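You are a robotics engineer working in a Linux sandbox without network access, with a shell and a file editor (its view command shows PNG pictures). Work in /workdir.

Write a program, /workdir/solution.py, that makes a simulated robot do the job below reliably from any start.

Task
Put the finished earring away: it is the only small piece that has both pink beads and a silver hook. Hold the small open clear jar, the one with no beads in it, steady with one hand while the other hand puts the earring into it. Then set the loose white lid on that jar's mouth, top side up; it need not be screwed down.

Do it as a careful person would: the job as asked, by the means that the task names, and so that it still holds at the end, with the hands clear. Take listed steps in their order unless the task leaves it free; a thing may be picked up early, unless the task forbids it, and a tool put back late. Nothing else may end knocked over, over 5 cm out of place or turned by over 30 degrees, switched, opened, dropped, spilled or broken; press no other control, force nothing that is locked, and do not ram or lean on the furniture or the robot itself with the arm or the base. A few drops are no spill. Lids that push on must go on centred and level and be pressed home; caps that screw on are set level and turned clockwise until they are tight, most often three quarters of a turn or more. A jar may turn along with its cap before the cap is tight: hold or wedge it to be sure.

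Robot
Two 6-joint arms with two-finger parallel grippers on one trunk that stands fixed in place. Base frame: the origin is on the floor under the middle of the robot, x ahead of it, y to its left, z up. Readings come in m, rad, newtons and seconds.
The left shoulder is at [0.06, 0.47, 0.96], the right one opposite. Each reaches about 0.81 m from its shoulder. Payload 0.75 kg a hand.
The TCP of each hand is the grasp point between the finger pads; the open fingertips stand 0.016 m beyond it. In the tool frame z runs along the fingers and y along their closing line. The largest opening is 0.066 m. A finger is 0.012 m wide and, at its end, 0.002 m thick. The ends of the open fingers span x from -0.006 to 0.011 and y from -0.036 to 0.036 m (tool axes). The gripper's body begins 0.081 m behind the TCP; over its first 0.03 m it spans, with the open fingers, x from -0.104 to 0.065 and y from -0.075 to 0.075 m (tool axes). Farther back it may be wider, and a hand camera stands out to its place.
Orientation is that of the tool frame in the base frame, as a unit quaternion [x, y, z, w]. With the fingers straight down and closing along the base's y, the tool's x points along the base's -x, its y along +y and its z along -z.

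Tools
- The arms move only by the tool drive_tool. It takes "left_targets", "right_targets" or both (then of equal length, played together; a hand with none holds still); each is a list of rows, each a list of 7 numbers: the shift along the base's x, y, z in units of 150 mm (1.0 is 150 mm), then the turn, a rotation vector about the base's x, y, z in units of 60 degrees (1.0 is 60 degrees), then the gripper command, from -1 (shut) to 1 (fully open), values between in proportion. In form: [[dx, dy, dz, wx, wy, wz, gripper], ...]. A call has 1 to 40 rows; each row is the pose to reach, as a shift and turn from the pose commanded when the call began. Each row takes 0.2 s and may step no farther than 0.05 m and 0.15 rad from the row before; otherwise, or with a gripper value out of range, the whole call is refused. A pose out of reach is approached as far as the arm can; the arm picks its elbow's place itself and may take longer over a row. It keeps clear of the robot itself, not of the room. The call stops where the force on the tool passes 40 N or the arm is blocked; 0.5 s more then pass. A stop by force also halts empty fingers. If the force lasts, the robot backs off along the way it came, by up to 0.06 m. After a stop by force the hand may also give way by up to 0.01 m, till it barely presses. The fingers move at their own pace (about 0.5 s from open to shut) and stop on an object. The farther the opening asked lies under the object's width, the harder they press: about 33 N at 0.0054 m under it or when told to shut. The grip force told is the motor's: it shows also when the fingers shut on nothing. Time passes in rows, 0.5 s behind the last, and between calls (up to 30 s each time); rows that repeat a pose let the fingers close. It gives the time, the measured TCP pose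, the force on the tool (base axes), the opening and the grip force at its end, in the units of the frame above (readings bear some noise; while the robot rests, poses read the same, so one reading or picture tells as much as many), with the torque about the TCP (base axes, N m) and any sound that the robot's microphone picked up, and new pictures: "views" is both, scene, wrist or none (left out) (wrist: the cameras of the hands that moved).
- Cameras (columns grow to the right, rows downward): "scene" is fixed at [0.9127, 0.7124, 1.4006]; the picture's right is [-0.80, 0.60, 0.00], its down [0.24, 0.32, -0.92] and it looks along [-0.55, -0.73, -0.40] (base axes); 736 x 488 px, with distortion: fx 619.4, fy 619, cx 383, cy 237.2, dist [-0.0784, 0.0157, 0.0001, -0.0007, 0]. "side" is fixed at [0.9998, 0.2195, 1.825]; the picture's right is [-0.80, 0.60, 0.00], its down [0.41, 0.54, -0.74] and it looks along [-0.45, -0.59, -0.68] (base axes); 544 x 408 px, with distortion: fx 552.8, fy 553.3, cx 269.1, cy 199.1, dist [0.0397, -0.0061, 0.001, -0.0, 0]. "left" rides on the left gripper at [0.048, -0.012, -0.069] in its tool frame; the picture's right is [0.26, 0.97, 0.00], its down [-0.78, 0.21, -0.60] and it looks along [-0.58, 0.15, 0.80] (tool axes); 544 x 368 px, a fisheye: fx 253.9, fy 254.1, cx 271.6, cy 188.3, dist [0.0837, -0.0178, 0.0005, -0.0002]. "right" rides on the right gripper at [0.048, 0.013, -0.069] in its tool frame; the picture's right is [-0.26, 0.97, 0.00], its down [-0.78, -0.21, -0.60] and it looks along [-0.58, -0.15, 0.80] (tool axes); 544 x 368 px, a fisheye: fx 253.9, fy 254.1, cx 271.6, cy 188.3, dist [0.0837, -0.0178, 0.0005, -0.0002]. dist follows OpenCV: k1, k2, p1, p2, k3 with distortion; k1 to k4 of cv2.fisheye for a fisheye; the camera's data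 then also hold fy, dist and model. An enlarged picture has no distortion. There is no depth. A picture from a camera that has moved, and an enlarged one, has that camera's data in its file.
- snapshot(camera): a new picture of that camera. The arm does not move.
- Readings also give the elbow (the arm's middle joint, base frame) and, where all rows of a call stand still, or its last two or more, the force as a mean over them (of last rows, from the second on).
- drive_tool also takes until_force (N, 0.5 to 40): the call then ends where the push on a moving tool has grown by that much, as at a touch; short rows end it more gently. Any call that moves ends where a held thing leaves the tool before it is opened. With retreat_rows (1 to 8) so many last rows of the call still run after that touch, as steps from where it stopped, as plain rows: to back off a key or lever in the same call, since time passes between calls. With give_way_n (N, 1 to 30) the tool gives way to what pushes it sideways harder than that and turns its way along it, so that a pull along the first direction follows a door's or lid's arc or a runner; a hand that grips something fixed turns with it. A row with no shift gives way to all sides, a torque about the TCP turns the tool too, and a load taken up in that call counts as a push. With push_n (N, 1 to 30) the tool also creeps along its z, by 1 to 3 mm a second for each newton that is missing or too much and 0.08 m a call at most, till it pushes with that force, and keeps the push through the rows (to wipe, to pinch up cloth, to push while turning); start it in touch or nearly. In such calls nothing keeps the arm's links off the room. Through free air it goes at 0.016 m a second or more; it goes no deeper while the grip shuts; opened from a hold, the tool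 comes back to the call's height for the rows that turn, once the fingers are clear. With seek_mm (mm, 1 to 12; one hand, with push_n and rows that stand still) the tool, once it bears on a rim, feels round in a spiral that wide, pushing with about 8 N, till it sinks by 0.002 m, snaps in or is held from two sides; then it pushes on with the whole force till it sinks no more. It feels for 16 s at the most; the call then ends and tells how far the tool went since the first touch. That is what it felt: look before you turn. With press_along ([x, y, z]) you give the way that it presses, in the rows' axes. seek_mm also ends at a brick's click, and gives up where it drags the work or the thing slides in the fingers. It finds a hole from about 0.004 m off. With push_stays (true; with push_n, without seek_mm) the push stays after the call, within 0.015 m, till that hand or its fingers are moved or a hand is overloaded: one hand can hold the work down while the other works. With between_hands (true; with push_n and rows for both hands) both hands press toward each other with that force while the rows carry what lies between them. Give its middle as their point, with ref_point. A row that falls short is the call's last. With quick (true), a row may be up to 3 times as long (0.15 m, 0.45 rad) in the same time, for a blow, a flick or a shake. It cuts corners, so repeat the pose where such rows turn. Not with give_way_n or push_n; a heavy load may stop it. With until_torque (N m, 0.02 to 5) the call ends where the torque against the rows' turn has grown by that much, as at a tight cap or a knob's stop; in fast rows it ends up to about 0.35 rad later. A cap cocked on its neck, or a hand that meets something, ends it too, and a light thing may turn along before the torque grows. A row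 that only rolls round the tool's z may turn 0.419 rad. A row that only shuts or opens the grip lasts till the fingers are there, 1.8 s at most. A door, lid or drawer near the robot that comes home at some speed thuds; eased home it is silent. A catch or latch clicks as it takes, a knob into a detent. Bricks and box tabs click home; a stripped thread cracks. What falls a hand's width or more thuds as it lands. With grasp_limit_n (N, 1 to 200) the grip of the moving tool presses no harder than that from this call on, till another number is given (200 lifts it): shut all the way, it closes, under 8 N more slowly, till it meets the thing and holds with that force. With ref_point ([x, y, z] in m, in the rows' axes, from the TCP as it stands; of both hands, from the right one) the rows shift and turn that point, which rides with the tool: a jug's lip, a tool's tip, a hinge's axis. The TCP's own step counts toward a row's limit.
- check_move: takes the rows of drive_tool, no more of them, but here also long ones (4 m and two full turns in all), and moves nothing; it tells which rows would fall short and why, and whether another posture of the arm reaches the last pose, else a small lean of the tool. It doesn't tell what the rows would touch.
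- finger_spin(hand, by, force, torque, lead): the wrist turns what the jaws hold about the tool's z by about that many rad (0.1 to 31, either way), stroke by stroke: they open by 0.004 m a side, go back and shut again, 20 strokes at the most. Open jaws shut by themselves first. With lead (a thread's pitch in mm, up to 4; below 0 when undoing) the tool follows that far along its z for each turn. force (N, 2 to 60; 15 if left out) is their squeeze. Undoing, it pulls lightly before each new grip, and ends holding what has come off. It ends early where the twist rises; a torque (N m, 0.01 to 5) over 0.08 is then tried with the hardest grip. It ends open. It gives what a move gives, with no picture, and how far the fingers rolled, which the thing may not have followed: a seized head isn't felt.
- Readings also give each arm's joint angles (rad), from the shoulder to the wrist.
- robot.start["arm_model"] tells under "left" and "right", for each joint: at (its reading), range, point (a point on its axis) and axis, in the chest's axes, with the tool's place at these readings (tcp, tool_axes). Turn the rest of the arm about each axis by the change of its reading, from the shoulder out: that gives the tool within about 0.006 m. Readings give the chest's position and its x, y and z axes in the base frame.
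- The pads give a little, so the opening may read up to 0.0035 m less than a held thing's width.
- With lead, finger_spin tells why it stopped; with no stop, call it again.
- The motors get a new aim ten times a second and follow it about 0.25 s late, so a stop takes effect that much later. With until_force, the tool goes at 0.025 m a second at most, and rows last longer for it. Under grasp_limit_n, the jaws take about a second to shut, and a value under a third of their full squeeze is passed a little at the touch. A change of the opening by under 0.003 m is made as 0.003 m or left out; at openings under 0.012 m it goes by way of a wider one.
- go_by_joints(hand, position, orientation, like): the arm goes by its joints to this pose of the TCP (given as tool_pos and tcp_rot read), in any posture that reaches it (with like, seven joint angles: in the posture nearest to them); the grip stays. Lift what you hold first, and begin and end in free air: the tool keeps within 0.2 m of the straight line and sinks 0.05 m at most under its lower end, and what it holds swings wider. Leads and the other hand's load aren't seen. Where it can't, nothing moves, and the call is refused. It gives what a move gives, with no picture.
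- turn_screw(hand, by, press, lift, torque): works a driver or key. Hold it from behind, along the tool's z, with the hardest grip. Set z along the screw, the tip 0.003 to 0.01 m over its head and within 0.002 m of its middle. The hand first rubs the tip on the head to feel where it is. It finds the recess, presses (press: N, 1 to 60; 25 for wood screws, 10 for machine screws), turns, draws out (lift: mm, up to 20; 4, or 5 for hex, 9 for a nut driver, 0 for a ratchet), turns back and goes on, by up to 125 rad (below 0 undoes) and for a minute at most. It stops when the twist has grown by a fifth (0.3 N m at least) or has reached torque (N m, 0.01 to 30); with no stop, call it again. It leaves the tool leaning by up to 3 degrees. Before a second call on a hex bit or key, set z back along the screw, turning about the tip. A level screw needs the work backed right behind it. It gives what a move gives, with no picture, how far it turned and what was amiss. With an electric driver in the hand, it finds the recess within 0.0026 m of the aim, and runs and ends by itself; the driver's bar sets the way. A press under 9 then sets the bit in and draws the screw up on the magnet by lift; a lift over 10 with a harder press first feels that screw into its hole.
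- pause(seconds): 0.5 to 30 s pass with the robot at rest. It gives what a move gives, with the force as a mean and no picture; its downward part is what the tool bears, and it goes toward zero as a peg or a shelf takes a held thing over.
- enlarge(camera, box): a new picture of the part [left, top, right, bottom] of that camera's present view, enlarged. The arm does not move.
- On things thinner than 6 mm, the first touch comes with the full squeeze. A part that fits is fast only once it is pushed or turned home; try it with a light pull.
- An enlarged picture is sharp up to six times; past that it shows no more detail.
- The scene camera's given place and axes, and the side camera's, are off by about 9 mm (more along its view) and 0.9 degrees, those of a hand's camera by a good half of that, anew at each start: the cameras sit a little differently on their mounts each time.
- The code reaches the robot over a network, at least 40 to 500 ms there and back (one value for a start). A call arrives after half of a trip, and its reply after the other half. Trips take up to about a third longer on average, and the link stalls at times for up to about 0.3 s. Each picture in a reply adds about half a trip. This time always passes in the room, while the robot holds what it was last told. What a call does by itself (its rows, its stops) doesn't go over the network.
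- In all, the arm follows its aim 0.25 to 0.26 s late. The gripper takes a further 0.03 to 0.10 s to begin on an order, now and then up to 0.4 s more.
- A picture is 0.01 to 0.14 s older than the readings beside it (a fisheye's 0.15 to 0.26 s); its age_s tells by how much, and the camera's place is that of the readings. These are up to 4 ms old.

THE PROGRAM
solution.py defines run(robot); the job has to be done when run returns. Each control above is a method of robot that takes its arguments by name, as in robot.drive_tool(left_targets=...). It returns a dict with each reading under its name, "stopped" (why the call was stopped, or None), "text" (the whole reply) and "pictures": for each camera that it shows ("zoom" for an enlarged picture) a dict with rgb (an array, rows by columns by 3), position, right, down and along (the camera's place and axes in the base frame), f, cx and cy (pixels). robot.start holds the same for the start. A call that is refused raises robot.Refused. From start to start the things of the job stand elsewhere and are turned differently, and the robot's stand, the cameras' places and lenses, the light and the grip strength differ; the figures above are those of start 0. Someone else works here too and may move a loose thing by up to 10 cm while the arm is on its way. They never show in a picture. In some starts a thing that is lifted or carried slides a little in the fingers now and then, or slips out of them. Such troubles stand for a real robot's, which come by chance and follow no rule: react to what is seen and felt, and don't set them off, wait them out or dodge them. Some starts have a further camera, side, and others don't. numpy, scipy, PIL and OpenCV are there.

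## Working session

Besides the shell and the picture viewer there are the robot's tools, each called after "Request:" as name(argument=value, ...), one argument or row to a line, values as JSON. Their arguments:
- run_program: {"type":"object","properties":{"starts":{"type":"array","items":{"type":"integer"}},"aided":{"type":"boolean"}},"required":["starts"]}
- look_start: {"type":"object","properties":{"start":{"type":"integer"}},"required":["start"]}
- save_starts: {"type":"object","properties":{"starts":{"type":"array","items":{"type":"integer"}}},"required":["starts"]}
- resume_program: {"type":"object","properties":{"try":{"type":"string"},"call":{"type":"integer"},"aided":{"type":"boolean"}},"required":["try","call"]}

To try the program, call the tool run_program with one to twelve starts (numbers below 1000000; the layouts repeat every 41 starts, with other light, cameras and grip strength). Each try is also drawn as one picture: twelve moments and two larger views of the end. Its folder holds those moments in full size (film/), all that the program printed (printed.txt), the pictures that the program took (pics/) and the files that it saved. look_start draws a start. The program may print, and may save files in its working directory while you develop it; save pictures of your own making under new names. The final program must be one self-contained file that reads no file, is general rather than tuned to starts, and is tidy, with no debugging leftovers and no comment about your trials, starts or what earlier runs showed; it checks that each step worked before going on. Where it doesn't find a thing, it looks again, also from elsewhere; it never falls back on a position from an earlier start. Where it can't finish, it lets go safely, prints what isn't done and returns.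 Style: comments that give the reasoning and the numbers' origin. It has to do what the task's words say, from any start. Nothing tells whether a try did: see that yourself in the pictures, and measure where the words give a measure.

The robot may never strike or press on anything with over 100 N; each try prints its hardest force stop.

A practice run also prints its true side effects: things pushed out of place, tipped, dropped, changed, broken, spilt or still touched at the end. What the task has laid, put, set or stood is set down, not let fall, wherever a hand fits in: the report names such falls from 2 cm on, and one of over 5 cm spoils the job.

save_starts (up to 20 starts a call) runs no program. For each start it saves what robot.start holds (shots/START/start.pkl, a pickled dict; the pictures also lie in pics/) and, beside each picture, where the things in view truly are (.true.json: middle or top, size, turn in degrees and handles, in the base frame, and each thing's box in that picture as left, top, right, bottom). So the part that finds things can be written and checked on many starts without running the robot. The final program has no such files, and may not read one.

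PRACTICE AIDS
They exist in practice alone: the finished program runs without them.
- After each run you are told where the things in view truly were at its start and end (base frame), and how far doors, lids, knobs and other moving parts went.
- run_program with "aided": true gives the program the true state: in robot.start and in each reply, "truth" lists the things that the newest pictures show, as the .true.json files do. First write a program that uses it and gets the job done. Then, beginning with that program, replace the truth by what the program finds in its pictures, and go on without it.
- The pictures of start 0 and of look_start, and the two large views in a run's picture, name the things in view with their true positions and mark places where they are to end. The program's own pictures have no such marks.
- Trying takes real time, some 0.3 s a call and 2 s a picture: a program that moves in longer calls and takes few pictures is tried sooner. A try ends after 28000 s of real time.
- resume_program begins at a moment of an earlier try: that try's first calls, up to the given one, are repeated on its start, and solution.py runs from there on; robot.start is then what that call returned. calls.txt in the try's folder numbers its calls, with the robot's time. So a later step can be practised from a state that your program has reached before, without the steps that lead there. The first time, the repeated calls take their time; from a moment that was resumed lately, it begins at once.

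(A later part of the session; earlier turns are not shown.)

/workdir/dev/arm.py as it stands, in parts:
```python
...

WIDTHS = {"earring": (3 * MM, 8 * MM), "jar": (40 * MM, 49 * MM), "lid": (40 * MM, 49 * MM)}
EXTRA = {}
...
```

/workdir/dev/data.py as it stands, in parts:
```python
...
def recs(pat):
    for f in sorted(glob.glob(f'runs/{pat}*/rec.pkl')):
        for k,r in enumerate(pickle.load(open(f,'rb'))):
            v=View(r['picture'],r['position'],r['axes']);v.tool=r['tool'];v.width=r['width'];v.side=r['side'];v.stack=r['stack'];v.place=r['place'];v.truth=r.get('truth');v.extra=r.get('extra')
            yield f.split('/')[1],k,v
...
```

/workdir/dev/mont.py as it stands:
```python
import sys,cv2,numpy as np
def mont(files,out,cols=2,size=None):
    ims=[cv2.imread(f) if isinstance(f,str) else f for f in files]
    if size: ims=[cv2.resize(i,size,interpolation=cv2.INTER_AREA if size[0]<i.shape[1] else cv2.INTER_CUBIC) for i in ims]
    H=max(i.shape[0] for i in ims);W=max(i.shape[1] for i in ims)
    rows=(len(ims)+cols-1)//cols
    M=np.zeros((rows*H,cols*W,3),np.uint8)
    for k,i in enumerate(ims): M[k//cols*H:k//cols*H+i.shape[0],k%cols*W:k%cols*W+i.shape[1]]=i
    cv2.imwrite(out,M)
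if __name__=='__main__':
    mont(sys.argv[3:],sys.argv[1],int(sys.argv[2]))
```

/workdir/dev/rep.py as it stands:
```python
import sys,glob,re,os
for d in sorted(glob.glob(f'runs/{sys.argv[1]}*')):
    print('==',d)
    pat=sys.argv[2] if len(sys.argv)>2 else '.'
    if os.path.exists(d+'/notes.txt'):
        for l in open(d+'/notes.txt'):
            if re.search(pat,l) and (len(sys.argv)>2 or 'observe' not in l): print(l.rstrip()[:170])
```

```bash
cd /workdir && python dev/rep.py 036_start0
```

```text
== runs/036_start0
 measure right lid [ 639.7 -534.7  776.5] [  6.2 -76.3 997.1] 0.9 0.726 [0.89, 0.82, 0.78]
 measure right jar [ 467.7 -593.7  807.6] [ -0.3 -42.5 999.1] 0.856 0.483 [0.85, 0.84, 0.84]
 measure earring [ 434.2 -842.8  763. ] 0.939 0.006 2.577 -1
hold plan ('left', -80, 55, inf)
hold plan ('right', -30, 40, 0.25)
 measure right jar [ 548.4 -682.3  803.4] [ -97.3 -116.   988.5] 0.195 0.034 [0.18, 0.17, 0.15]
!! the jar is not where it was
 measure right jar [ 459.6 -526.3  808. ] [  9.9 -55.8 998.4] 0.805 0.456 [0.81, 0.8, 0.79]
hold plan ('left', -80, 55, inf)
hold plan ('right', -30, 40, 0.25)
 measure right jar [ 451.  -525.8  803.9] [ -2.6 -52.9 998.6] 0.861 0.479 [0.86, 0.86, 0.54]
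 measure right jar [ 448.6 -528.2  802.9] [  3.4 -47.6 998.9] 0.839 0.382 [0.84, 0.84, 0.41]
 take jar 0.041
hold plan ('left', -20, 55, 0.2)
 measure left jar [346.5   3.8 897.4] [100.6  76.2 992. ] 0.793 0.353 [0.53, 0.37, 0.34]
 measure left jar [347.7   3.7 897.6] [ 96.6  71.3 992.8] 0.735 0.246 [0.72, 0.5, 0.38]
 take jar 0.045
 measure earring [ 434.1 -842.6  763. ] 0.93 0.006 2.57 -1
pick plan (0, 10, 0, 0, 0.14)
 measure earring [ 431.5 -843.6  763. ] 0.935 0.007 2.578 -1
 measure earring [ 429.1 -842.9  763. ] 0.933 0.006 2.568 -1
 measure earring [ 429.  -842.9  763. ] 0.937 0.027 2.564 -1
 measure earring [ 428.4 -843.2  761.8] 0.91 0.022 2.562 -1
 floor [ 429.6 -843.6  758.8] [1.2 0.3 3. ]
 take earring 0.005
insert plan (280, 35, 45, 0.038, 1.38)
 measure right jar [340.8   3.4 895.6] [ 26.3  -8.8 999.6] 0.935 0.309 [0.93, 0.44, 0.42]
 measure right jar [341.5   2.4 896.5] [ 16.2   0.  999.9] 0.87 0.405 [0.86, 0.86, 0.84]
 deepest [-1.4  7.9 -5. ]
 at [-1.6  8.2 -5.6]
pink 0.0 3.671
hold plan ('right', 30, 40, 0.34)
 measure right jar [343.1   2.4 897.5] [  4.7  28.8 999.6] 0.906 0.5 [0.91, 0.91, 0.92]
 measure right jar [343.8   1.1 897. ] [  4.5  30.  999.5] 0.859 0.473 [0.87, 0.87, 0.52]
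 take jar 0.04
!! the jar is not in the fingers
hold plan ('right', 30, 40, 0.36)
 measure right jar [342.3   2.6 898.8] [ -0.4  34.3 999.4] 0.88 0.455 [0.88, 0.88, 0.88]
 measure right jar [343.    0.8 897.6] [ -0.   35.3 999.4] 0.848 0.457 [0.85, 0.85, 0.53]
 take jar 0.04
!! the jar is not in the fingers
hold plan ('right', 30, 40, 0.36)
 measure right jar [342.5   1.9 900.1] [ -6.4  35.3 999.4] 0.859 0.477 [0.85, 0.87, 0.85]
 measure right jar [343.    0.3 899.1] [ -4.8  36.6 999.3] 0.865 0.467 [0.87, 0.87, 0.52]
 take jar 0.04
!! the jar is not in the fingers
hold plan ('right', 30, 40, 0.36)
 measure right jar [343.1   1.  901.9] [-14.7  32.5 999.4] 0.871 0.471 [0.88, 0.87, 0.87]
 measure right jar [343.9  -1.1 901.2] [-15.3  35.4 999.3] 0.884 0.473 [0.88, 0.88, 0.52]
 take jar 0.04
 measure right lid [ 639.2 -533.5  776.3] [-32.8 -15.2 999.3] 0.822 0.674 [0.83, 0.82, 0.81]
lid plan right 20.0 0.02 0.199
 measure right lid [ 637.  -536.5  775.3] [ -9.9 -55.5 998.4] 0.933 0.714 [0.92, 0.82, 0.81]
 measure right lid [ 636.4 -538.7  775.2] [-11.5 -45.4 998.9] 0.911 0.686 [0.91, 0.89, 0.78]
 nudge [1.8 0.2 2.6]
 nudge [0.3 0.3 0.4]
 take lid 0.044
 lid grasp [2.7 0.  8.5] [-354.9   14.2 -934.8] 0.349
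   true lid-jar (rad,tan,z) [-12.7 -19.9 103. ] jar [ 457. -529.  789.]
 in hand [2.5 0.  9.7] [-335.9   20.4 -941.7] [0.8, 0.62, 0.48, 0.81, 0.8]
 measure right jar [ 459.7 -533.4  810.7] [ -0.6 -30.8 999.5] 0.884 0.386 [0.86, 0.85, 0.82]
 ring [ 459.7 -536.1  810.3] twist [ 2.  -1.6 -0.2] height 89.466 elbow 1.928
   true lid-jar (rad,tan,z) [  5.  -15.2  70. ] jar [ 457. -529.  789.]
 in hand [2.5 0.  9.7] [-337.1   20.8 -941.3] [0.83, 0.52, 0.59, 0.83, 0.81]
 measure right jar [ 459.2 -534.2  810. ] [ -1.8 -21.8 999.8] 0.924 0.398 [0.93, 0.9, 0.9]
 ring [ 459.1 -535.5  809.6] twist [-0.7 -0.9 -0.3] height 57.675 elbow 1.907
 nudge [-0.  -0.4  0.8]
 slid [-10.8  -2.3   1.1]
   true lid-jar (rad,tan,z) [ 0.6 -1.9 38. ] jar [ 459. -522.  789.]
 hooked [-0.5  0.7  0.5] 0.565 0.372
   true lid-jar (rad,tan,z) [ 0.  0. 29.] jar [ 459. -524.  789.]
 seated [ 0.3 -0.  -0.7] -0.656 5.157 0.661
```

View /workdir/runs/036_start0/film.png

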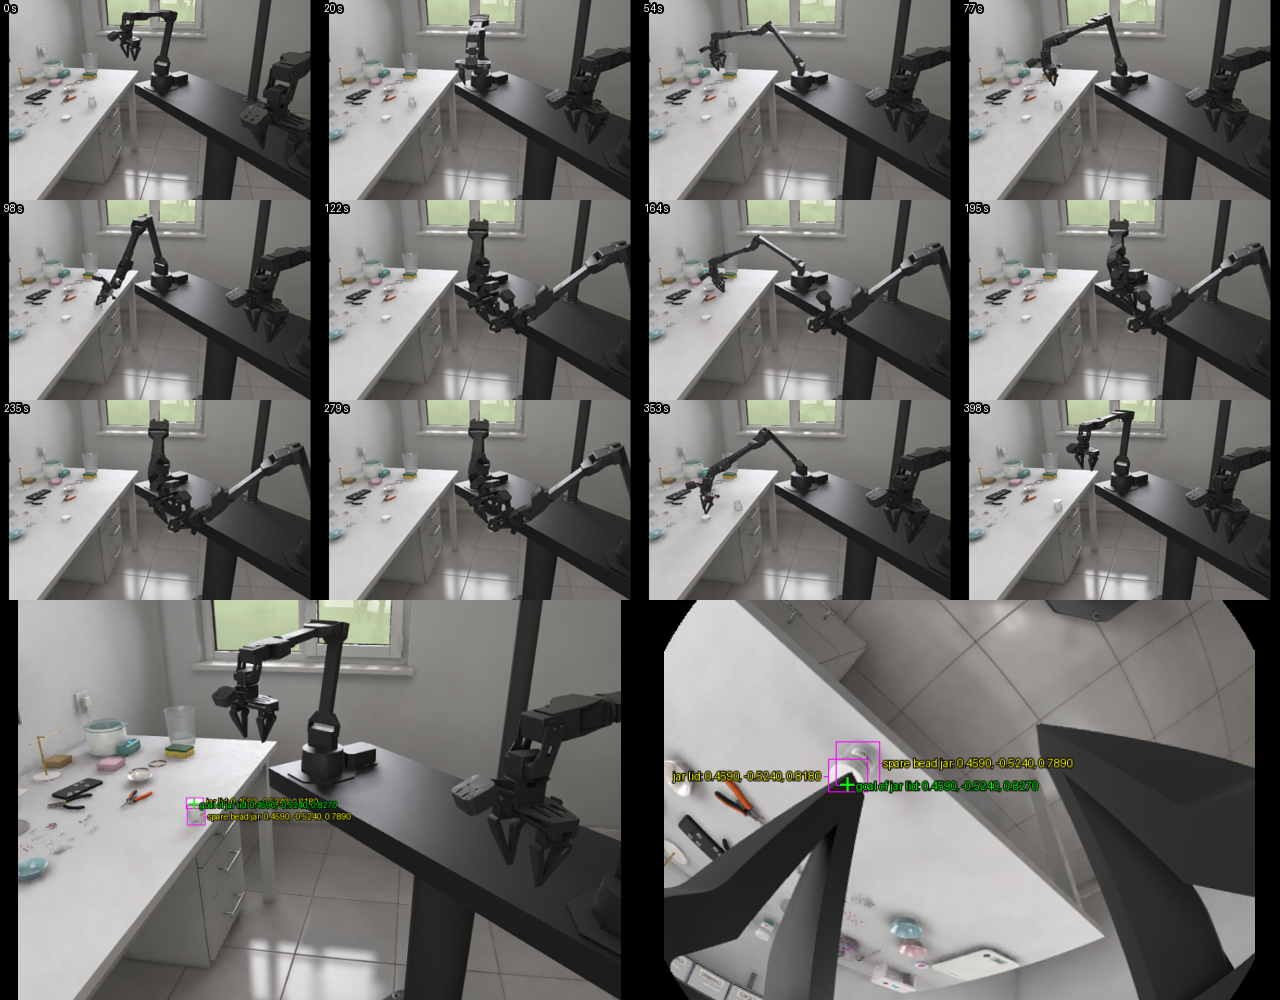

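```bash
cd /workdir && sed -i 's/"jar": (40 \* MM, 49 \* MM)/"jar": (36 * MM, 49 * MM)/' dev/arm.py
```

```text
(no output)
```

Request:
run_program(
  starts=[1,3,5,6,7,8,9,10,11,12],
  aided=true,
)

```text
start 1: the program ran to its end; ended at 267 s after 120 calls; force stops 0; side effects: none; picture: runs/037_start1/film.png
truly, at the start (base frame, m): spare bead jar middle [0.401, -0.109, 0.789], turned -35.0 degrees; bead earring middle [0.504, -0.204, 0.761], turned -105.0 degrees; jar lid middle [0.48, 0.12, 0.766], turned -90.0 degrees; round-nose pliers handle middle [0.582, -0.105, 0.766], turned to -0.0 degrees (shut 0.0, open 15.0); bead drop middle [0.488, -0.202, 0.763], turned to -60.6 degrees (shut -125.0, open 125.0); round-nose pliers middle [0.607, -0.102, 0.766], turned -90.0 degrees
truly, at the end (base frame, m): spare bead jar middle [0.414, -0.111, 0.789], turned -36.0 degrees; bead earring middle [0.41, -0.116, 0.765], turned 103.0 degrees; jar lid middle [0.414, -0.111, 0.818], turned -140.0 degrees; bead drop middle [0.402, -0.119, 0.767], turned to -121.8 degrees (shut -125.0, open 125.0); kitchen scale tare button middle [0.574, 0.565, 0.779], slid to -0.0 (shut 0.0, open 0.002); sorting dish middle [0.63, 0.33, 0.772], turned -90.0 degrees; sponge middle [0.63, -0.53, 0.776]; brass bangle middle [0.67, -0.42, 0.762], turned -90.0 degrees; sorting dish middle [0.65, -0.25, 0.772], turned -90.0 degrees
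truly, parts that move: round-nose pliers handle turns from 0 (shut) to 15 (open) degrees: -0 at the start, -0 to -0 on the way, -0 at the end; bead drop turns from -125 (shut) to 125 (open) degrees: -60.6 at the start, -121.8 to -12.2 on the way, -121.8 at the end; flat-nose pliers handle turns from 0 (shut) to 24 (open) degrees: -0 at the start, -0 to -0 on the way, -0 at the end; kitchen scale tare button slides from 0 (shut) to 2 (open) mm: -0 at the start, -0 to -0 on the way, -0 at the end
the lid is not seated: starting the step over

start 3: the program ran to its end; ended at 226 s after 91 calls; force stops 0; side effects: none; picture: runs/037_start3/film.png
truly, at the start (base frame, m): spare bead jar middle [0.442, -0.079, 0.789], turned 125.0 degrees; bead earring middle [0.407, -0.15, 0.761], turned 1.0 degrees; jar lid middle [0.38, 0.12, 0.766], turned -90.0 degrees; bead drop middle [0.41, -0.166, 0.763], turned to -60.6 degrees (shut -125.0, open 125.0); ear hook middle [0.542, 0.155, 0.761], turned -35.0 degrees; ear hook middle [0.555, 0.076, 0.761], turned -29.0 degrees; sorting dish middle [0.55, -0.25, 0.772], turned -90.0 degrees; bead link middle [0.572, 0.063, 0.763], turned 66.0 degrees; ear hook middle [0.57, 0.045, 0.761], turned -92.0 degrees; round-nose pliers handle middle [0.482, -0.105, 0.766], turned to -0.0 degrees (shut 0.0, open 15.0); ear hook middle [0.571, 0.02, 0.761], turned 9.0 degrees; ear hook middle [0.57, 0.019, 0.761], turned -166.0 degrees; round-nose pliers middle [0.507, -0.101, 0.766], turned -90.0 degrees; ear hook middle [0.587, 0.141, 0.761], turned -1.0 degrees; steel bangle middle [0.6, -0.335, 0.762], turned -90.0 degrees; bead link middle [0.631, 0.096, 0.763], turned 101.0 degrees
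truly, at the end (base frame, m): spare bead jar middle [0.452, -0.086, 0.789], turned 126.0 degrees; bead earring middle [0.446, -0.09, 0.765], turned 111.0 degrees; jar lid middle [0.452, -0.086, 0.818], turned -101.0 degrees; sorting dish middle [0.53, 0.33, 0.772], turned -90.0 degrees; sponge middle [0.53, -0.53, 0.776]; brass bangle middle [0.57, -0.42, 0.762], turned -90.0 degrees; sorting dish middle [0.55, -0.25, 0.772], turned -90.0 degrees; head pin middle [0.531, 0.214, 0.761], turned 174.0 degrees; sorting dish middle [0.61, 0.42, 0.772], turned -90.0 degrees; head pin middle [0.539, 0.213, 0.761], turned -178.0 degrees; steel bangle middle [0.6, -0.335, 0.762], turned -90.0 degrees; ear hook middle [0.542, 0.155, 0.761], turned -35.0 degrees; kitchen scale middle [0.56, 0.62, 0.769], turned -90.0 degrees; bead drop middle [0.439, -0.094, 0.767], turned to -125.0 degrees (shut -125.0, open 125.0); water jug middle [0.58, -0.675, 0.832], turned -70.0 degrees; faceted bead middle [0.627, 0.261, 0.762], turned -83.0 degrees
truly, parts that move: bead drop turns from -125 (shut) to 125 (open) degrees: -60.6 at the start, -125 to -10.6 on the way, -125 at the end; round-nose pliers handle turns from 0 (shut) to 15 (open) degrees: -0 at the start, -0 to -0 on the way, -0 at the end; flat-nose pliers handle turns from 0 (shut) to 24 (open) degrees: -0 at the start, -0 to -0 on the way, -0 at the end; hook eye turns from 0 (shut) to 70 (open) degrees: -0 at the start, -0 to -0 on the way, -0 at the end; hook eye turns from 0 (shut) to 70 (open) degrees: -0 at the start, -0 to -0 on the way, -0 at the end

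start 5: the program ran to its end; ended at 2234 s after 650 calls; force stops 2, the hardest at 40 N; side effects: none; picture: runs/037_start5/film.png
truly, at the start (base frame, m): spare bead jar middle [0.479, 0.096, 0.789], turned -142.0 degrees; bead earring middle [0.439, -0.156, 0.761], turned -146.0 degrees; jar lid middle [0.53, 0.17, 0.766], turned -90.0 degrees; bead drop middle [0.428, -0.144, 0.763], turned to -60.6 degrees (shut -125.0, open 125.0); round-nose pliers handle middle [0.632, -0.055, 0.766], turned to -0.0 degrees (shut 0.0, open 15.0); round-nose pliers middle [0.657, -0.052, 0.766], turned -90.0 degrees; sorting dish middle [0.7, -0.2, 0.772], turned -90.0 degrees
truly, at the end (base frame, m): spare bead jar middle [0.478, 0.095, 0.789], turned -144.0 degrees; bead earring middle [0.475, 0.095, 0.765], turned 116.0 degrees; jar lid middle [0.53, 0.17, 0.766], turned -90.0 degrees; bead drop middle [0.465, 0.089, 0.767], turned to -103.6 degrees (shut -125.0, open 125.0); sorting dish middle [0.68, 0.38, 0.772], turned -90.0 degrees; sponge middle [0.68, -0.48, 0.776]
truly, parts that move: bead drop turns from -125 (shut) to 125 (open) degrees: -60.6 at the start, -103.6 to -14.2 on the way, -103.6 at the end; round-nose pliers handle turns from 0 (shut) to 15 (open) degrees: -0 at the start, -0 to -0 on the way, -0 at the end; kitchen scale tare button slides from 0 (shut) to 2 (open) mm: -0 at the start, -0 to -0 on the way, -0 at the end; flat-nose pliers handle turns from 0 (shut) to 24 (open) degrees: -0 at the start, -0 to -0 on the way, -0 at the end; cleaner start key slides from 0 (shut) to 2 (open) mm: -0 at the start, -0 to -0 on the way, -0 at the end; cleaner time key slides from 0 (shut) to 2 (open) mm: -0 at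 the start, -0 to -0 on the way, -0 at the end; cleaner lid turns from 0 (shut) to 100 (open) degrees: -0 at the start, -0 to -0 on the way, -0 at the end
the right hand was stopped: stopped in row 3 (right hand): the force on the tool passed its limit at 40 N (the readings are from after the stop); the commanded pose is now the measured one: starting the step over
the earring was not found: starting the step over
the earring was not found: starting the step over
the earring was not found: starting the step over
the earring was not found: starting the step over
the earring was not found: starting the step over
Not done: the earring is not in the jar, and the lid is not on.

start 6: the program ran to its end; ended at 219 s after 92 calls; force stops 0; side effects: none; picture: runs/037_start6/film.png
truly, at the start (base frame, m): spare bead jar middle [0.381, 0.073, 0.789], turned 116.0 degrees; bead earring middle [0.386, -0.083, 0.761], turned -149.0 degrees; jar lid middle [0.38, 0.17, 0.766], turned -90.0 degrees; bead drop middle [0.375, -0.07, 0.763], turned to -60.6 degrees (shut -125.0, open 125.0); round-nose pliers handle middle [0.482, -0.055, 0.766], turned to -0.0 degrees (shut 0.0, open 15.0); round-nose pliers middle [0.507, -0.051, 0.766], turned -90.0 degrees; sorting dish middle [0.55, -0.2, 0.772], turned -90.0 degrees; ear hook middle [0.571, 0.07, 0.761], turned 9.0 degrees; ear hook middle [0.57, 0.069, 0.761], turned -166.0 degrees; ear hook middle [0.57, 0.095, 0.761], turned -92.0 degrees; ear hook middle [0.571, 0.1, 0.761], turned -5.0 degrees; steel bangle middle [0.6, -0.285, 0.762], turned -90.0 degrees; ear hook middle [0.555, 0.126, 0.761], turned -29.0 degrees; bead link middle [0.572, 0.113, 0.763], turned 66.0 degrees; brass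 bangle middle [0.57, -0.37, 0.762], turned -90.0 degrees; flat-nose pliers middle [0.689, -0.014, 0.765], turned -90.0 degrees
truly, at the end (base frame, m): spare bead jar middle [0.373, 0.069, 0.789], turned 114.0 degrees; bead earring middle [0.368, 0.065, 0.765], turned 84.0 degrees; jar lid middle [0.373, 0.069, 0.818], turned -141.0 degrees; sorting dish middle [0.53, 0.38, 0.772], turned -90.0 degrees; sponge middle [0.53, -0.48, 0.776]; brass bangle middle [0.57, -0.37, 0.762], turned -90.0 degrees; sorting dish middle [0.61, 0.47, 0.772], turned -90.0 degrees; sorting dish middle [0.55, -0.2, 0.772], turned -90.0 degrees; steel bangle middle [0.6, -0.285, 0.762], turned -90.0 degrees; water jug middle [0.58, -0.625, 0.832], turned -70.0 degrees; bead drop middle [0.359, 0.064, 0.767], turned to -125.0 degrees (shut -125.0, open 125.0); kitchen scale middle [0.56, 0.67, 0.769], turned -90.0 degrees; ear hook middle [0.555, 0.126, 0.761], turned -29.0 degrees; round-nose pliers handle middle [0.482, -0.055, 0.766], turned to -0.0 degrees (shut 0.0, open 15.0)
truly, parts that move: bead drop turns from -125 (shut) to 125 (open) degrees: -60.6 at the start, -125 to -13.9 on the way, -125 at the end; round-nose pliers handle turns from 0 (shut) to 15 (open) degrees: -0 at the start, -0 to -0 on the way, -0 at the end; flat-nose pliers handle turns from 0 (shut) to 24 (open) degrees: -0 at the start, -0 to -0 on the way, -0 at the end; hook eye turns from 0 (shut) to 70 (open) degrees: -0 at the start, -0 to -0 on the way, -0 at the end; hook eye turns from 0 (shut) to 70 (open) degrees: -0 at the start, -0 to -0 on the way, -0 at the end; hook eye turns from 0 (shut) to 70 (open) degrees: -0 at the start, -0 to -0 on the way, -0 at the end; hook eye turns from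 0 (shut) to 70 (open) degrees: -0 at the start, -0 to -0 on the way, -0 at the end; hook eye turns from 0 (shut) to 70 (open) degrees: -0 at the start, -0 to -0 on the way, -0 at the end

start 7: the program ran to its end; ended at 802 s after 288 calls; force stops 0; side effects: jar spare/cap was dropped, not set down; picture: runs/037_start7/film.png
truly, at the start (base frame, m): spare bead jar middle [0.342, 0.024, 0.789], turned 150.0 degrees; bead earring middle [0.281, -0.094, 0.761], turned 158.0 degrees; jar lid middle [0.38, 0.17, 0.766], turned -90.0 degrees; bead drop middle [0.284, -0.079, 0.763], turned to -60.6 degrees (shut -125.0, open 125.0); round-nose pliers handle middle [0.482, -0.055, 0.766], turned to -0.0 degrees (shut 0.0, open 15.0); round-nose pliers middle [0.507, -0.051, 0.766], turned -90.0 degrees; ear hook middle [0.555, 0.126, 0.761], turned -29.0 degrees; sorting dish middle [0.55, -0.2, 0.772], turned -90.0 degrees; ear hook middle [0.571, 0.1, 0.761], turned -5.0 degrees; bead link middle [0.572, 0.113, 0.763], turned 66.0 degrees; ear hook middle [0.57, 0.095, 0.761], turned -92.0 degrees; ear hook middle [0.571, 0.07, 0.761], turned 9.0 degrees; ear hook middle [0.57, 0.069, 0.761], turned -166.0 degrees; ear hook middle [0.587, 0.191, 0.761], turned -1.0 degrees; bead link middle [0.628, 0.159, 0.763], turned 145.0 degrees; bead link middle [0.636, 0.136, 0.763], turned 51.0 degrees
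truly, at the end (base frame, m): spare bead jar middle [0.308, 0.087, 0.789], turned 153.0 degrees; bead earring middle [0.304, 0.085, 0.765], turned 87.0 degrees; jar lid middle [0.51, 0.481, 0.766], turned -155.0 degrees; sorting dish middle [0.53, 0.38, 0.772], turned -90.0 degrees; sponge middle [0.53, -0.48, 0.776]; brass bangle middle [0.57, -0.37, 0.762], turned -90.0 degrees; sorting dish middle [0.55, -0.2, 0.772], turned -90.0 degrees; water jug middle [0.58, -0.625, 0.832], turned -70.0 degrees; steel bangle middle [0.6, -0.285, 0.762], turned -90.0 degrees; bead drop middle [0.296, 0.084, 0.767], turned to -123.2 degrees (shut -125.0, open 125.0); ear hook middle [0.587, 0.191, 0.761], turned -1.0 degrees; ear hook middle [0.555, 0.126, 0.761], turned -29.0 degrees; kitchen scale middle [0.56, 0.67, 0.769], turned -90.0 degrees
truly, parts that move: bead drop turns from -125 (shut) to 125 (open) degrees: -60.6 at the start, -125 to -4.8 on the way, -123.2 at the end; round-nose pliers handle turns from 0 (shut) to 15 (open) degrees: -0 at the start, -0 to -0 on the way, -0 at the end; cleaner time key slides from 0 (shut) to 2 (open) mm: -0 at the start, -0 to -0 on the way, -0 at the end; kitchen scale tare button slides from 0 (shut) to 2 (open) mm: -0 at the start, -0 to -0 on the way, -0 at the end; resin lamp key slides from 0 (shut) to 2 (open) mm: -0 at the start, -0 to -0 on the way, -0 at the end; cleaner start key slides from 0 (shut) to 2 (open) mm: -0 at the start, -0 to -0 on the way, -0 at the end; cleaner lid turns from 0 (shut) to 100 (open) degrees: -0 at the start, -0 to -0 on the way, -0 at the end; flat-nose pliers handle turns from 0 (shut) to 24 (open) degrees: -0 at the start, -0 to -0 on the way, -0 at the end
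the jar is not where it was: starting the step over
the lid does not go onto the neck: starting the step over
the jar is not where it was: starting the step over
the left hand was stopped: stopped in row 25 (left hand): the held thing left the tool; the commanded pose is now the measured one: starting the step over
the lid was not found: starting the step over
the lid was not found: starting the step over
Not done: the earring is in the jar, but the lid is not seated on it.

start 8: the program ran to its end; ended at 184 s after 88 calls; force stops 0; side effects: none; picture: runs/037_start8/film.png
truly, at the start (base frame, m): spare bead jar middle [0.319, -0.076, 0.789], turned -57.0 degrees; bead earring middle [0.485, -0.119, 0.761], turned 128.0 degrees; jar lid middle [0.43, 0.07, 0.766], turned -90.0 degrees; bead drop middle [0.496, -0.107, 0.763], turned to -60.6 degrees (shut -125.0, open 125.0); sorting dish middle [0.58, 0.28, 0.772], turned -90.0 degrees; bead link middle [0.622, 0.013, 0.763], turned 66.0 degrees; round-nose pliers handle middle [0.532, -0.155, 0.766], turned to -0.0 degrees (shut 0.0, open 15.0); ear hook middle [0.62, -0.005, 0.761], turned -92.0 degrees; ear hook middle [0.621, -0.031, 0.761], turned 9.0 degrees; ear hook middle [0.62, -0.031, 0.761], turned -166.0 degrees; round-nose pliers middle [0.557, -0.152, 0.766], turned -90.0 degrees; bead link middle [0.678, 0.059, 0.763], turned 145.0 degrees; bead link middle [0.681, 0.045, 0.763], turned 101.0 degrees; bead link middle [0.686, 0.036, 0.763], turned 51.0 degrees; bead link middle [0.694, 0.054, 0.763], turned 134.0 degrees; bead link middle [0.693, 0.045, 0.764], turned 117.0 degrees
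truly, at the end (base frame, m): spare bead jar middle [0.316, -0.078, 0.789], turned -57.0 degrees; bead earring middle [0.311, -0.072, 0.765], turned -137.0 degrees; jar lid middle [0.316, -0.078, 0.818], turned -102.0 degrees; kitchen scale tare button middle [0.524, 0.515, 0.779], slid to -0.0 (shut 0.0, open 0.002); sorting dish middle [0.58, 0.28, 0.772], turned -90.0 degrees; sorting dish middle [0.6, -0.3, 0.772], turned -90.0 degrees; brass bangle middle [0.62, -0.47, 0.762], turned -90.0 degrees; sponge middle [0.58, -0.58, 0.776]; round-nose pliers handle middle [0.532, -0.155, 0.766], turned to -0.0 degrees (shut 0.0, open 15.0); steel bangle middle [0.65, -0.385, 0.762], turned -90.0 degrees; bead drop middle [0.306, -0.066, 0.767], turned to -125.0 degrees (shut -125.0, open 125.0); round-nose pliers middle [0.557, -0.152, 0.766], turned -90.0 degrees; kitchen scale middle [0.61, 0.57, 0.769], turned -90.0 degrees; sorting dish middle [0.66, 0.37, 0.772], turned -90.0 degrees; head pin middle [0.568, 0.164, 0.761], turned 160.0 degrees; head pin middle [0.572, 0.164, 0.761], turned 164.0 degrees
truly, parts that move: bead drop turns from -125 (shut) to 125 (open) degrees: -60.6 at the start, -125 to -14.9 on the way, -125 at the end; round-nose pliers handle turns from 0 (shut) to 15 (open) degrees: -0 at the start, -0 to -0 on the way, -0 at the end; kitchen scale tare button slides from 0 (shut) to 2 (open) mm: -0 at the start, -0 to -0 on the way, -0 at the end; flat-nose pliers handle turns from 0 (shut) to 24 (open) degrees: -0 at the start, -0 to -0 on the way, -0 at the end

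start 9: the program ran to its end; ended at 228 s after 101 calls; force stops 0; side effects: none; picture: runs/037_start9/film.png
truly, at the start (base frame, m): spare bead jar middle [0.358, 0.065, 0.789], turned 154.0 degrees; bead earring middle [0.272, -0.096, 0.761], turned 47.0 degrees; jar lid middle [0.38, 0.17, 0.766], turned -90.0 degrees; bead drop middle [0.286, -0.105, 0.763], turned to -60.6 degrees (shut -125.0, open 125.0); head pin middle [0.518, 0.264, 0.761], turned 160.0 degrees; head pin middle [0.522, 0.264, 0.761], turned 164.0 degrees; head pin middle [0.526, 0.263, 0.761], turned 169.0 degrees; head pin middle [0.531, 0.264, 0.761], turned 174.0 degrees; ear hook middle [0.542, 0.205, 0.761], turned -35.0 degrees; head pin middle [0.535, 0.266, 0.761], turned 178.0 degrees; head pin middle [0.539, 0.263, 0.761], turned -178.0 degrees; head pin middle [0.543, 0.264, 0.761], turned -174.0 degrees; head pin middle [0.547, 0.263, 0.761], turned -169.0 degrees; head pin middle [0.551, 0.265, 0.761], turned -165.0 degrees; head pin middle [0.555, 0.266, 0.761], turned -161.0 degrees; ear hook middle [0.555, 0.126, 0.761], turned -29.0 degrees
truly, at the end (base frame, m): spare bead jar middle [0.354, 0.058, 0.789], turned 155.0 degrees; bead earring middle [0.35, 0.053, 0.765], turned 149.0 degrees; jar lid middle [0.354, 0.058, 0.818], turned -148.0 degrees; sorting dish middle [0.53, 0.38, 0.772], turned -90.0 degrees; sponge middle [0.53, -0.48, 0.776]; head pin middle [0.518, 0.264, 0.761], turned 160.0 degrees; head pin middle [0.522, 0.264, 0.761], turned 164.0 degrees; head pin middle [0.526, 0.263, 0.761], turned 169.0 degrees; head pin middle [0.531, 0.264, 0.761], turned 174.0 degrees; head pin middle [0.535, 0.266, 0.761],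 turned 178.0 degrees; brass bangle middle [0.57, -0.37, 0.762], turned -90.0 degrees; head pin middle [0.539, 0.263, 0.761], turned -178.0 degrees; kitchen scale tare button middle [0.474, 0.615, 0.779], slid to -0.0 (shut 0.0, open 0.002); head pin middle [0.543, 0.264, 0.761], turned -174.0 degrees; head pin middle [0.547, 0.263, 0.761], turned -169.0 degrees; head pin middle [0.551, 0.265, 0.761], turned -165.0 degrees
truly, parts that move: bead drop turns from -125 (shut) to 125 (open) degrees: -60.6 at the start, -122.5 to -12.5 on the way, -122.5 at the end; round-nose pliers handle turns from 0 (shut) to 15 (open) degrees: -0 at the start, -0 to -0 on the way, -0 at the end; kitchen scale tare button slides from 0 (shut) to 2 (open) mm: -0 at the start, -0 to -0 on the way, -0 at the end
the lid has not caught on the neck

start 10: the program ran to its end; ended at 309 s after 141 calls; force stops 0; side effects: none; picture: runs/037_start10/film.png
truly, at the start (base frame, m): spare bead jar middle [0.451, -0.116, 0.789], turned -101.0 degrees; jar lid middle [0.48, 0.12, 0.766], turned -90.0 degrees; bead drop middle [0.513, -0.215, 0.763], turned to -60.6 degrees (shut -125.0, open 125.0); round-nose pliers handle middle [0.582, -0.105, 0.766], turned to -0.0 degrees (shut 0.0, open 15.0); round-nose pliers middle [0.607, -0.102, 0.766], turned -90.0 degrees; sorting dish middle [0.65, -0.25, 0.772], turned -90.0 degrees; ear hook middle [0.655, 0.076, 0.761], turned -29.0 degrees; ear hook middle [0.643, 0.155, 0.761], turned -35.0 degrees; ear hook middle [0.671, 0.019, 0.761], turned 9.0 degrees; ear hook middle [0.671, 0.05, 0.761], turned -5.0 degrees; ear hook middle [0.67, 0.045, 0.761], turned -92.0 degrees; bead link middle [0.672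, 0.063, 0.763], turned 66.0 degrees; ear hook middle [0.67, 0.019, 0.761], turned -166.0 degrees; ear hook middle [0.683, 0.137, 0.761], turned -151.0 degrees
truly, at the end (base frame, m): spare bead jar middle [0.459, -0.15, 0.789], turned -93.0 degrees; jar lid middle [0.48, 0.12, 0.766], turned -90.0 degrees; bead drop middle [0.451, -0.162, 0.767], turned to -121.2 degrees (shut -125.0, open 125.0); kitchen scale tare button middle [0.574, 0.565, 0.779], slid to -0.0 (shut 0.0, open 0.002); sorting dish middle [0.63, 0.33, 0.772], turned -90.0 degrees; sponge middle [0.63, -0.53, 0.776]; brass bangle middle [0.67, -0.42, 0.762], turned -90.0 degrees; sorting dish middle [0.65, -0.25, 0.772], turned -90.0 degrees
truly, parts that move: bead drop turns from -125 (shut) to 125 (open) degrees: -60.6 at the start, -121.2 to -11.7 on the way, -121.2 at the end; round-nose pliers handle turns from 0 (shut) to 15 (open) degrees: -0 at the start, -0 to -0 on the way, -0 at the end; flat-nose pliers handle turns from 0 (shut) to 24 (open) degrees: -0 at the start, -0 to -0 on the way, -0 at the end; cleaner time key slides from 0 (shut) to 2 (open) mm: -0 at the start, -0 to -0 on the way, -0 at the end; kitchen scale tare button slides from 0 (shut) to 2 (open) mm: -0 at the start, -0 to -0 on the way, -0 at the end
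the left hand cannot reach [-0.91127409 -0.08176204  0.         -0.58489616  0.65928562  0.73657359]: starting the step over
the right hand was stopped: stopped in row 4 (right hand): the held thing left the tool; the commanded pose is now the measured one: starting the step over
no pose in reach: starting the step over
no pose in reach: starting the step over
no pose in reach: starting the step over
no pose in reach: starting the step over
no pose in reach: starting the step over
no pose in reach: starting the step over
Not done: the earring is in the jar, but the lid is not seated on it.

start 11: the program ran to its end; ended at 192 s after 86 calls; force stops 0; side effects: none; picture: runs/037_start11/film.png
truly, at the start (base frame, m): spare bead jar middle [0.315, 0.05, 0.789], turned 26.0 degrees; jar lid middle [0.38, 0.12, 0.766], turned -90.0 degrees; bead drop middle [0.354, -0.077, 0.763], turned to -60.6 degrees (shut -125.0, open 125.0); round-nose pliers handle middle [0.482, -0.105, 0.766], turned to -0.0 degrees (shut 0.0, open 15.0); round-nose pliers middle [0.507, -0.101, 0.766], turned -90.0 degrees; ear hook middle [0.542, 0.155, 0.761], turned -35.0 degrees; sorting dish middle [0.53, 0.33, 0.772], turned -90.0 degrees; ear hook middle [0.555, 0.076, 0.761], turned -29.0 degrees; ear hook middle [0.583, 0.137, 0.761], turned -151.0 degrees; sorting dish middle [0.55, -0.25, 0.772], turned -90.0 degrees; bead link middle [0.572, 0.063, 0.763], turned 66.0 degrees
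truly, at the end (base frame, m): spare bead jar middle [0.323, 0.053, 0.789], turned 28.0 degrees; bead earring middle [0.318, 0.049, 0.765], turned 86.0 degrees; jar lid middle [0.323, 0.053, 0.818], turned -100.0 degrees; sorting dish middle [0.53, 0.33, 0.772], turned -90.0 degrees; sponge middle [0.53, -0.53, 0.776]; brass bangle middle [0.57, -0.42, 0.762], turned -90.0 degrees; sorting dish middle [0.55, -0.25, 0.772], turned -90.0 degrees; head pin middle [0.522, 0.214, 0.761], turned 164.0 degrees; head pin middle [0.526, 0.213, 0.761], turned 169.0 degrees; head pin middle [0.531, 0.214, 0.761], turned 174.0 degrees; head pin middle [0.535, 0.216, 0.761], turned 178.0 degrees; steel bangle middle [0.6, -0.335, 0.762], turned -90.0 degrees; sorting dish middle [0.61, 0.42, 0.772], turned -90.0 degrees; head pin middle [0.539, 0.213, 0.761], turned -178.0 degrees; head pin middle [0.551, 0.215, 0.761], turned -165.0 degrees; ear hook middle [0.542, 0.155, 0.761], turned -35.0 degrees
truly, parts that move: bead drop turns from -125 (shut) to 125 (open) degrees: -60.6 at the start, -125.1 to -12.6 on the way, -125 at the end; round-nose pliers handle turns from 0 (shut) to 15 (open) degrees: -0 at the start, -0 to -0 on the way, -0 at the end; hook eye turns from 0 (shut) to 70 (open) degrees: -0 at the start, -0 to -0 on the way, -0 at the end; hook eye turns from 0 (shut) to 70 (open) degrees: -0 at the start, -0 to -0 on the way, -0 at the end; hook eye turns from 0 (shut) to 70 (open) degrees: -0 at the start, -0 to -0 on the way, -0 at the end; hook eye turns from 0 (shut) to 70 (open) degrees: -0 at the start, -0 to -0 on the way, -0 at the end; hook eye turns from 0 (shut) to 70 (open) degrees: -0 at the start, -0 to -0 on the way, -0 at the end; kitchen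 scale tare button slides from 0 (shut) to 2 (open) mm: -0 at the start, -0 to -0 on the way, -0 at the end

start 12: the program ran to its end; ended at 175 s after 88 calls; force stops 0; side effects: none; picture: runs/037_start12/film.png
truly, at the start (base frame, m): spare bead jar middle [0.354, 0.037, 0.789], turned 52.0 degrees; jar lid middle [0.38, 0.12, 0.766], turned -90.0 degrees; bead drop middle [0.331, -0.043, 0.763], turned to -60.6 degrees (shut -125.0, open 125.0); round-nose pliers handle middle [0.482, -0.105, 0.766], turned to -0.0 degrees (shut 0.0, open 15.0); round-nose pliers middle [0.507, -0.102, 0.766], turned -90.0 degrees; sorting dish middle [0.55, -0.25, 0.772], turned -90.0 degrees; ear hook middle [0.571, 0.019, 0.761], turned 9.0 degrees; ear hook middle [0.57, 0.019, 0.761], turned -166.0 degrees; ear hook middle [0.57, 0.045, 0.761], turned -92.0 degrees; ear hook middle [0.571, 0.05, 0.761], turned -5.0 degrees; ear hook middle [0.555, 0.076, 0.761], turned -29.0 degrees; bead link middle [0.572, 0.063, 0.763], turned 66.0 degrees; steel bangle middle [0.6, -0.335, 0.762], turned -90.0 degrees
truly, at the end (base frame, m): spare bead jar middle [0.357, 0.038, 0.789], turned 53.0 degrees; bead earring middle [0.352, 0.035, 0.768], turned 112.0 degrees; jar lid middle [0.357, 0.038, 0.818], turned -131.0 degrees; sorting dish middle [0.53, 0.33, 0.772], turned -90.0 degrees; kitchen scale tare button middle [0.474, 0.565, 0.779], slid to -0.0 (shut 0.0, open 0.002); sponge middle [0.53, -0.53, 0.776]; brass bangle middle [0.57, -0.42, 0.762], turned -90.0 degrees; sorting dish middle [0.55, -0.25, 0.772], turned -90.0 degrees; head pin middle [0.522, 0.214, 0.761], turned 164.0 degrees; sorting dish middle [0.61, 0.42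, 0.772], turned -90.0 degrees; steel bangle middle [0.6, -0.335, 0.762], turned -90.0 degrees; kitchen scale middle [0.56, 0.62, 0.769], turned -90.0 degrees; round-nose pliers handle middle [0.482, -0.105, 0.766], turned to -0.0 degrees (shut 0.0, open 15.0); round-nose pliers middle [0.507, -0.102, 0.766], turned -90.0 degrees; water jug middle [0.58, -0.675, 0.832], turned -70.0 degrees; bead drop middle [0.341, 0.039, 0.773], turned to -125.0 degrees (shut -125.0, open 125.0)
truly, parts that move: bead drop turns from -125 (shut) to 125 (open) degrees: -60.6 at the start, -125 to -14.2 on the way, -125 at the end; round-nose pliers handle turns from 0 (shut) to 15 (open) degrees: -0 at the start, -0 to -0 on the way, -0 at the end; flat-nose pliers handle turns from 0 (shut) to 24 (open) degrees: -0 at the start, -0 to -0 on the way, -0 at the end; kitchen scale tare button slides from 0 (shut) to 2 (open) mm: -0 at the start, -0 to -0 on the way, -0 at the end
```

```bash
cd /workdir && python dev/rep.py 037_start5 | head -40; sed -n '40,62p' runs/037_start5/calls.txt | cut -c1-200
```

```text
== runs/037_start5
 measure left lid [524.2 174.1 776.7] [-92.1  85.2 992.1] 0.9 0.719 [0.82, 0.8, 0.79]
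 measure left jar [476.2 101.  808.9] [ 63.3 -12.1 997.9] 0.865 0.433 [0.86, 0.86, 0.87]
 measure earring [ 432.3 -154.9  763. ] 0.964 0.008 4.773 -1
hold plan ('left', -30, 55, 0.47)
 measure earring [ 432.  -156.3  763. ] 0.968 0.008 4.776 -1
pick plan (0, 25, 0, 0, 0.0)
 measure earring [ 432.6 -151.   763. ] 0.97 0.004 4.766 -1
 measure earring [ 432.8 -147.9  763. ] 0.979 0.007 4.784 -1
 measure earring [ 433.  -146.6  763. ] 0.98 0.016 4.784 -1
 measure earring [ 432.4 -146.1  768.1] 0.965 0.035 4.778 -1
 floor [ 432.3 -148.2  765.1] [-2.1  0.2  3. ]
 measure earring [ 432.4 -146.4  768.2] 0.968 0.036 4.783 -1
 floor [ 433.2 -145.5  765.2] [ 0.8 -0.8  3. ]
 take earring 0.005
hold plan ('left', -30, 55, 0.47)
 measure left jar [481.1  92.8 810.9] [  4.7  19.8 999.8] 0.82 0.379 [0.83, 0.53, 0.5]
 measure left jar [481.5  93.7 810.3] [  6.2  15.8 999.9] 0.813 0.337 [0.81, 0.53, 0.49]
 take jar 0.044
insert plan (260, 40, 65, 0.033, 2.04)
insert plan (260, 40, 65, 0.033, 2.04)
 measure right jar [477.5  92.3 802. ] [-28.6  54.3 998.1] 0.88 0.235 [0.89, 0.89, 0.89]
 measure right jar [476.3  93.4 802.9] [-25.   43.8 998.7] 0.942 0.455 [0.94, 0.93, 0.94]
 deepest [ 1.4  7.9 -4. ]
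 at [ 2.  11.4  3.2]
!! the right hand was stopped: stopped in row 3 (right hand): the force on the tool passed its limit at 40 N (the readings are from after the stop); the commanded pose is
 measure left jar [475.8  99.9 809.1] [ 63.  -17.1 997.9] 0.876 0.464 [0.88, 0.88, 0.86]
 measure left jar [475.1  99.8 808.8] [ 75.4 -11.9 997.1] 0.844 0.46 [0.85, 0.85, 0.85]
 in jar
 measure left jar [474.9  99.9 808.6] [ 63.  -13.3 997.9] 0.894 0.524 [0.88, 0.88, 0.87]
 in jar
 measure left jar [475.4 100.  807.9] [ 65.  -13.7 997.8] 0.883 0.455 [0.88, 0.88, 0.87]
hold plan ('left', -30, 55, 0.47)
 measure earring [462.1  95.9 763. ] 0.065 0.002 1.722 1
!! the earring was not found
 measure left jar [475.6  99.7 809. ] [ 65.1 -11.9 997.8] 0.872 0.442 [0.87, 0.88, 0.87]
!! the earring was not found
 measure left jar [475.8  98.4 808. ] [ 63.9  -9.7 997.9] 0.883 0.453 [0.88, 0.89, 0.87]
 measure earring [463.   95.3 763. ] 0.237 0.003 1.72 1
!! the earring was not found
40 87.2 s enlarge
41 91.4 s drive_tool
42 93.7 s drive_tool
43 95.6 s drive_tool
44 97.7 s drive_tool
45 101.2 s drive_tool
46 101.8 s snapshot
47 106.4 s drive_tool
48 108.7 s drive_tool
49 109.2 s enlarge
50 112.9 s drive_tool
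51 114.8 s drive_tool
52 116.7 s drive_tool
53 117.1 s enlarge
54 120.2 s drive_tool
55 122.7 s drive_tool
56 125.2 s drive_tool
57 127.1 s drive_tool
58 129.0 s drive_tool
59 131.4 s drive_tool
60 132.7 s drive_tool
61 134.1 s drive_tool
62 135.4 s drive_tool
```

```bash
cd /workdir && python dev/rep.py 037_start7 | sed -n '20,140p' | cut -c1-150 | grep -v "in hand"
```

```text
 measure right jar [306.1  93.2 808. ] [-40.1   4.6 999.2] 0.833 0.331 [0.63, 0.63, 0.65]
 measure right jar [305.2  93.8 808.9] [-36.4   3.8 999.3] 0.851 0.333 [0.86, 0.85, 0.88]
 deepest [-1.4  7.9 -5. ]
 at [-1.2  7.3 -5. ]
pink 0.0 4.915
 measure left lid [378.6 178.5 776.1] [ 87.3 -30.3 995.7] 0.867 0.684 [0.84, 0.82, 0.83]
lid plan left 20.0 0.253 0.176
 measure left lid [379.1 174.2 771.4] [ 36.8  -4.2 999.3] 0.9 0.688 [0.89, 0.88, 0.89]
 measure left lid [379.7 173.8 770.9] [ 39.5  -4.4 999.2] 0.911 0.666 [0.87, 0.89, 0.88]
 nudge [0.7 0.1 0.6]
 take lid 0.044
 lid grasp [ 2.9 -0.   8.6] [-364.2   26.3 -930.9] 0.349
   true lid-jar (rad,tan,z) [-10. -37. 108.] jar [308.  87. 789.]
 measure left jar [313.1  98.9 806.8] [ 36.8 -43.3 998.4] 0.587 0.228 [0.59, 0.52, 0.54]
!! the jar is not where it was
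 measure left jar [310.7  97.1 807.5] [ 35.8 -14.1 999.3] 0.61 0.266 [0.58, 0.57, 0.57]
   true lid-jar (rad,tan,z) [-13.6 -25.7 104. ] jar [308.  87. 789.]
 measure left jar [315.7  97.1 799.6] [117.6  -0.7 993.1] 0.618 0.207 [0.63, 0.58, 0.6]
 ring [326.8  97.  803.9] twist [-7.8  1.  -0.8] height 92.583 elbow 1.725
   true lid-jar (rad,tan,z) [-3.6  5.7 71. ] jar [308.  87. 789.]
 measure left jar [313.7  96.1 803.2] [  7.2 -38.6 999.2] 0.747 0.264 [0.72, 0.75, 0.74, 0.72]
 ring [314.1  93.7 803.4] twist [ 3.5 -6.5 -0.4] height 59.803 elbow 1.816
   true lid-jar (rad,tan,z) [ -1.8 -18.9  69. ] jar [308.  87. 789.]
 measure left jar [317.5  95.6 801.2] [ 31.3 -19.1 999.3] 0.702 0.204 [0.7]
 ring [319.4  94.5 801.8] twist [-2.3  1.1 -0.3] height 59.712 elbow 1.826
   true lid-jar (rad,tan,z) [-4.9 -9.8 69. ] jar [308.  87. 789.]
 measure left jar [316.6  95.6 800.1] [104.5   1.4 994.5] 0.615 0.201 [0.62, 0.61, 0.59]
 ring [322.8  95.7 801.8] twist [-0.5  4.2  0.4] height 59.069 elbow 1.859
   true lid-jar (rad,tan,z) [-3.1  0.6 69. ] jar [308.  87. 789.]
 measure left jar [314.3  96.6 803.3] [  5.  -38.8 999.2] 0.701 0.242 [0.72]
 ring [314.6  94.4 803.3] twist [ 2.3 -5.1 -0.3] height 56.707 elbow 1.818
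   true lid-jar (rad,tan,z) [ -5.7 -17.2  69. ] jar [308.  87. 789.]
 measure left jar [316.5  96.1 800.9] [106.8 -10.2 994.2] 0.612 0.18 [0.62, 0.65, 0.62]
 ring [322.8  95.5 803.4] twist [-2.9  5.   0.2] height 58.197 elbow 1.836
   true lid-jar (rad,tan,z) [-3.7 -2.5 70. ] jar [308.  87. 789.]
 measure left jar [313.6  96.5 803.3] [  7.5 -35.  999.4] 0.728 0.24 []
 ring [314.1  94.4 803.3] twist [ 2.2 -5.3 -0.4] height 58.073 elbow 1.815
!! the lid does not go onto the neck
 measure left jar [310.1  97.4 807.6] [ 95.6 -34.  994.8] 0.617 0.272 [0.61, 0.59, 0.58]
   true lid-jar (rad,tan,z) [-15.4 -24.9 107. ] jar [308.  87. 789.]
 measure left jar [314.8  97.7 801.4] [132.1 -19.4 991.1] 0.597 0.203 [0.58, 0.61, 0.59]
!! the jar is not where it was
 measure left jar [310.3  97.5 806.9] [ 96.4 -36.4 994.7] 0.539 0.208 [0.53, 0.52, 0.48]
!! the left hand was stopped: stopped in row 25 (left hand): the held thing left the tool; the commanded pose is now the measured one
!! lost lid
 measure left jar [310.2  97.  807.3] [ 50.9 -19.8 998.5] 0.76 0.432 [0.75, 0.76, 0.74, 0.73, 0.72, 0.71, 0.71]
 measure left lid []
 measure left lid []
 measure left lid []
 measure right lid [ 552.3 -197.1  787.3] [-102.   300.2  948.4] 0.474 0.232 [0.41, 0.38]
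 measure right lid [ 555.4 -194.1  780.4] [-32.2 109.  993.5] 0.363 0.178 [0.33, 0.33]
 measure right lid []
!! the lid was not found
 measure left lid []
 measure left lid []
 measure right lid []
 measure left lid []
 measure right lid [ 552.7 -195.2  781.2] [-103.8  240.1  965.2] 0.542 0.263 []
 measure left lid []
 measure right lid []
!! the lid was not found
```

```bash
cd /workdir && cat > dev/show.py <<'E'
from data import *
from mont import mont
import sys
pat,sel=sys.argv[1],sys.argv[2]
cols=int(sys.argv[3]) if len(sys.argv)>3 else 4
S=int(sys.argv[4]) if len(sys.argv)>4 else 380
ims=[]
for run,k,v in recs(pat):
    st=v.stack
    if eval(sel):
        im=v.rgb.astype(np.uint8)[...,::-1].copy();f=S/max(im.shape[:2]);im=cv2.resize(im,None,fx=f,fy=f,interpolation=cv2.INTER_AREA)
        cv2.putText(im,f'{run[9:]} {k} {st[1][:9]} {st[2][:9]}',(4,14),0,0.45,(0,0,255),1);ims.append(im)
print(len(ims));mont(ims[:24],'v/a.png',cols)
E
python dev/show.py 037_start7 "'set_lid' in st and k<32 or 'insert' in st" 4 380; cp v/a.png v/b.png; python dev/show.py 037_start5 "15<=k<=24 and st[0]=='close_view' or 'pink_in_jar' in st" 4 380
```

```text
8
9
```

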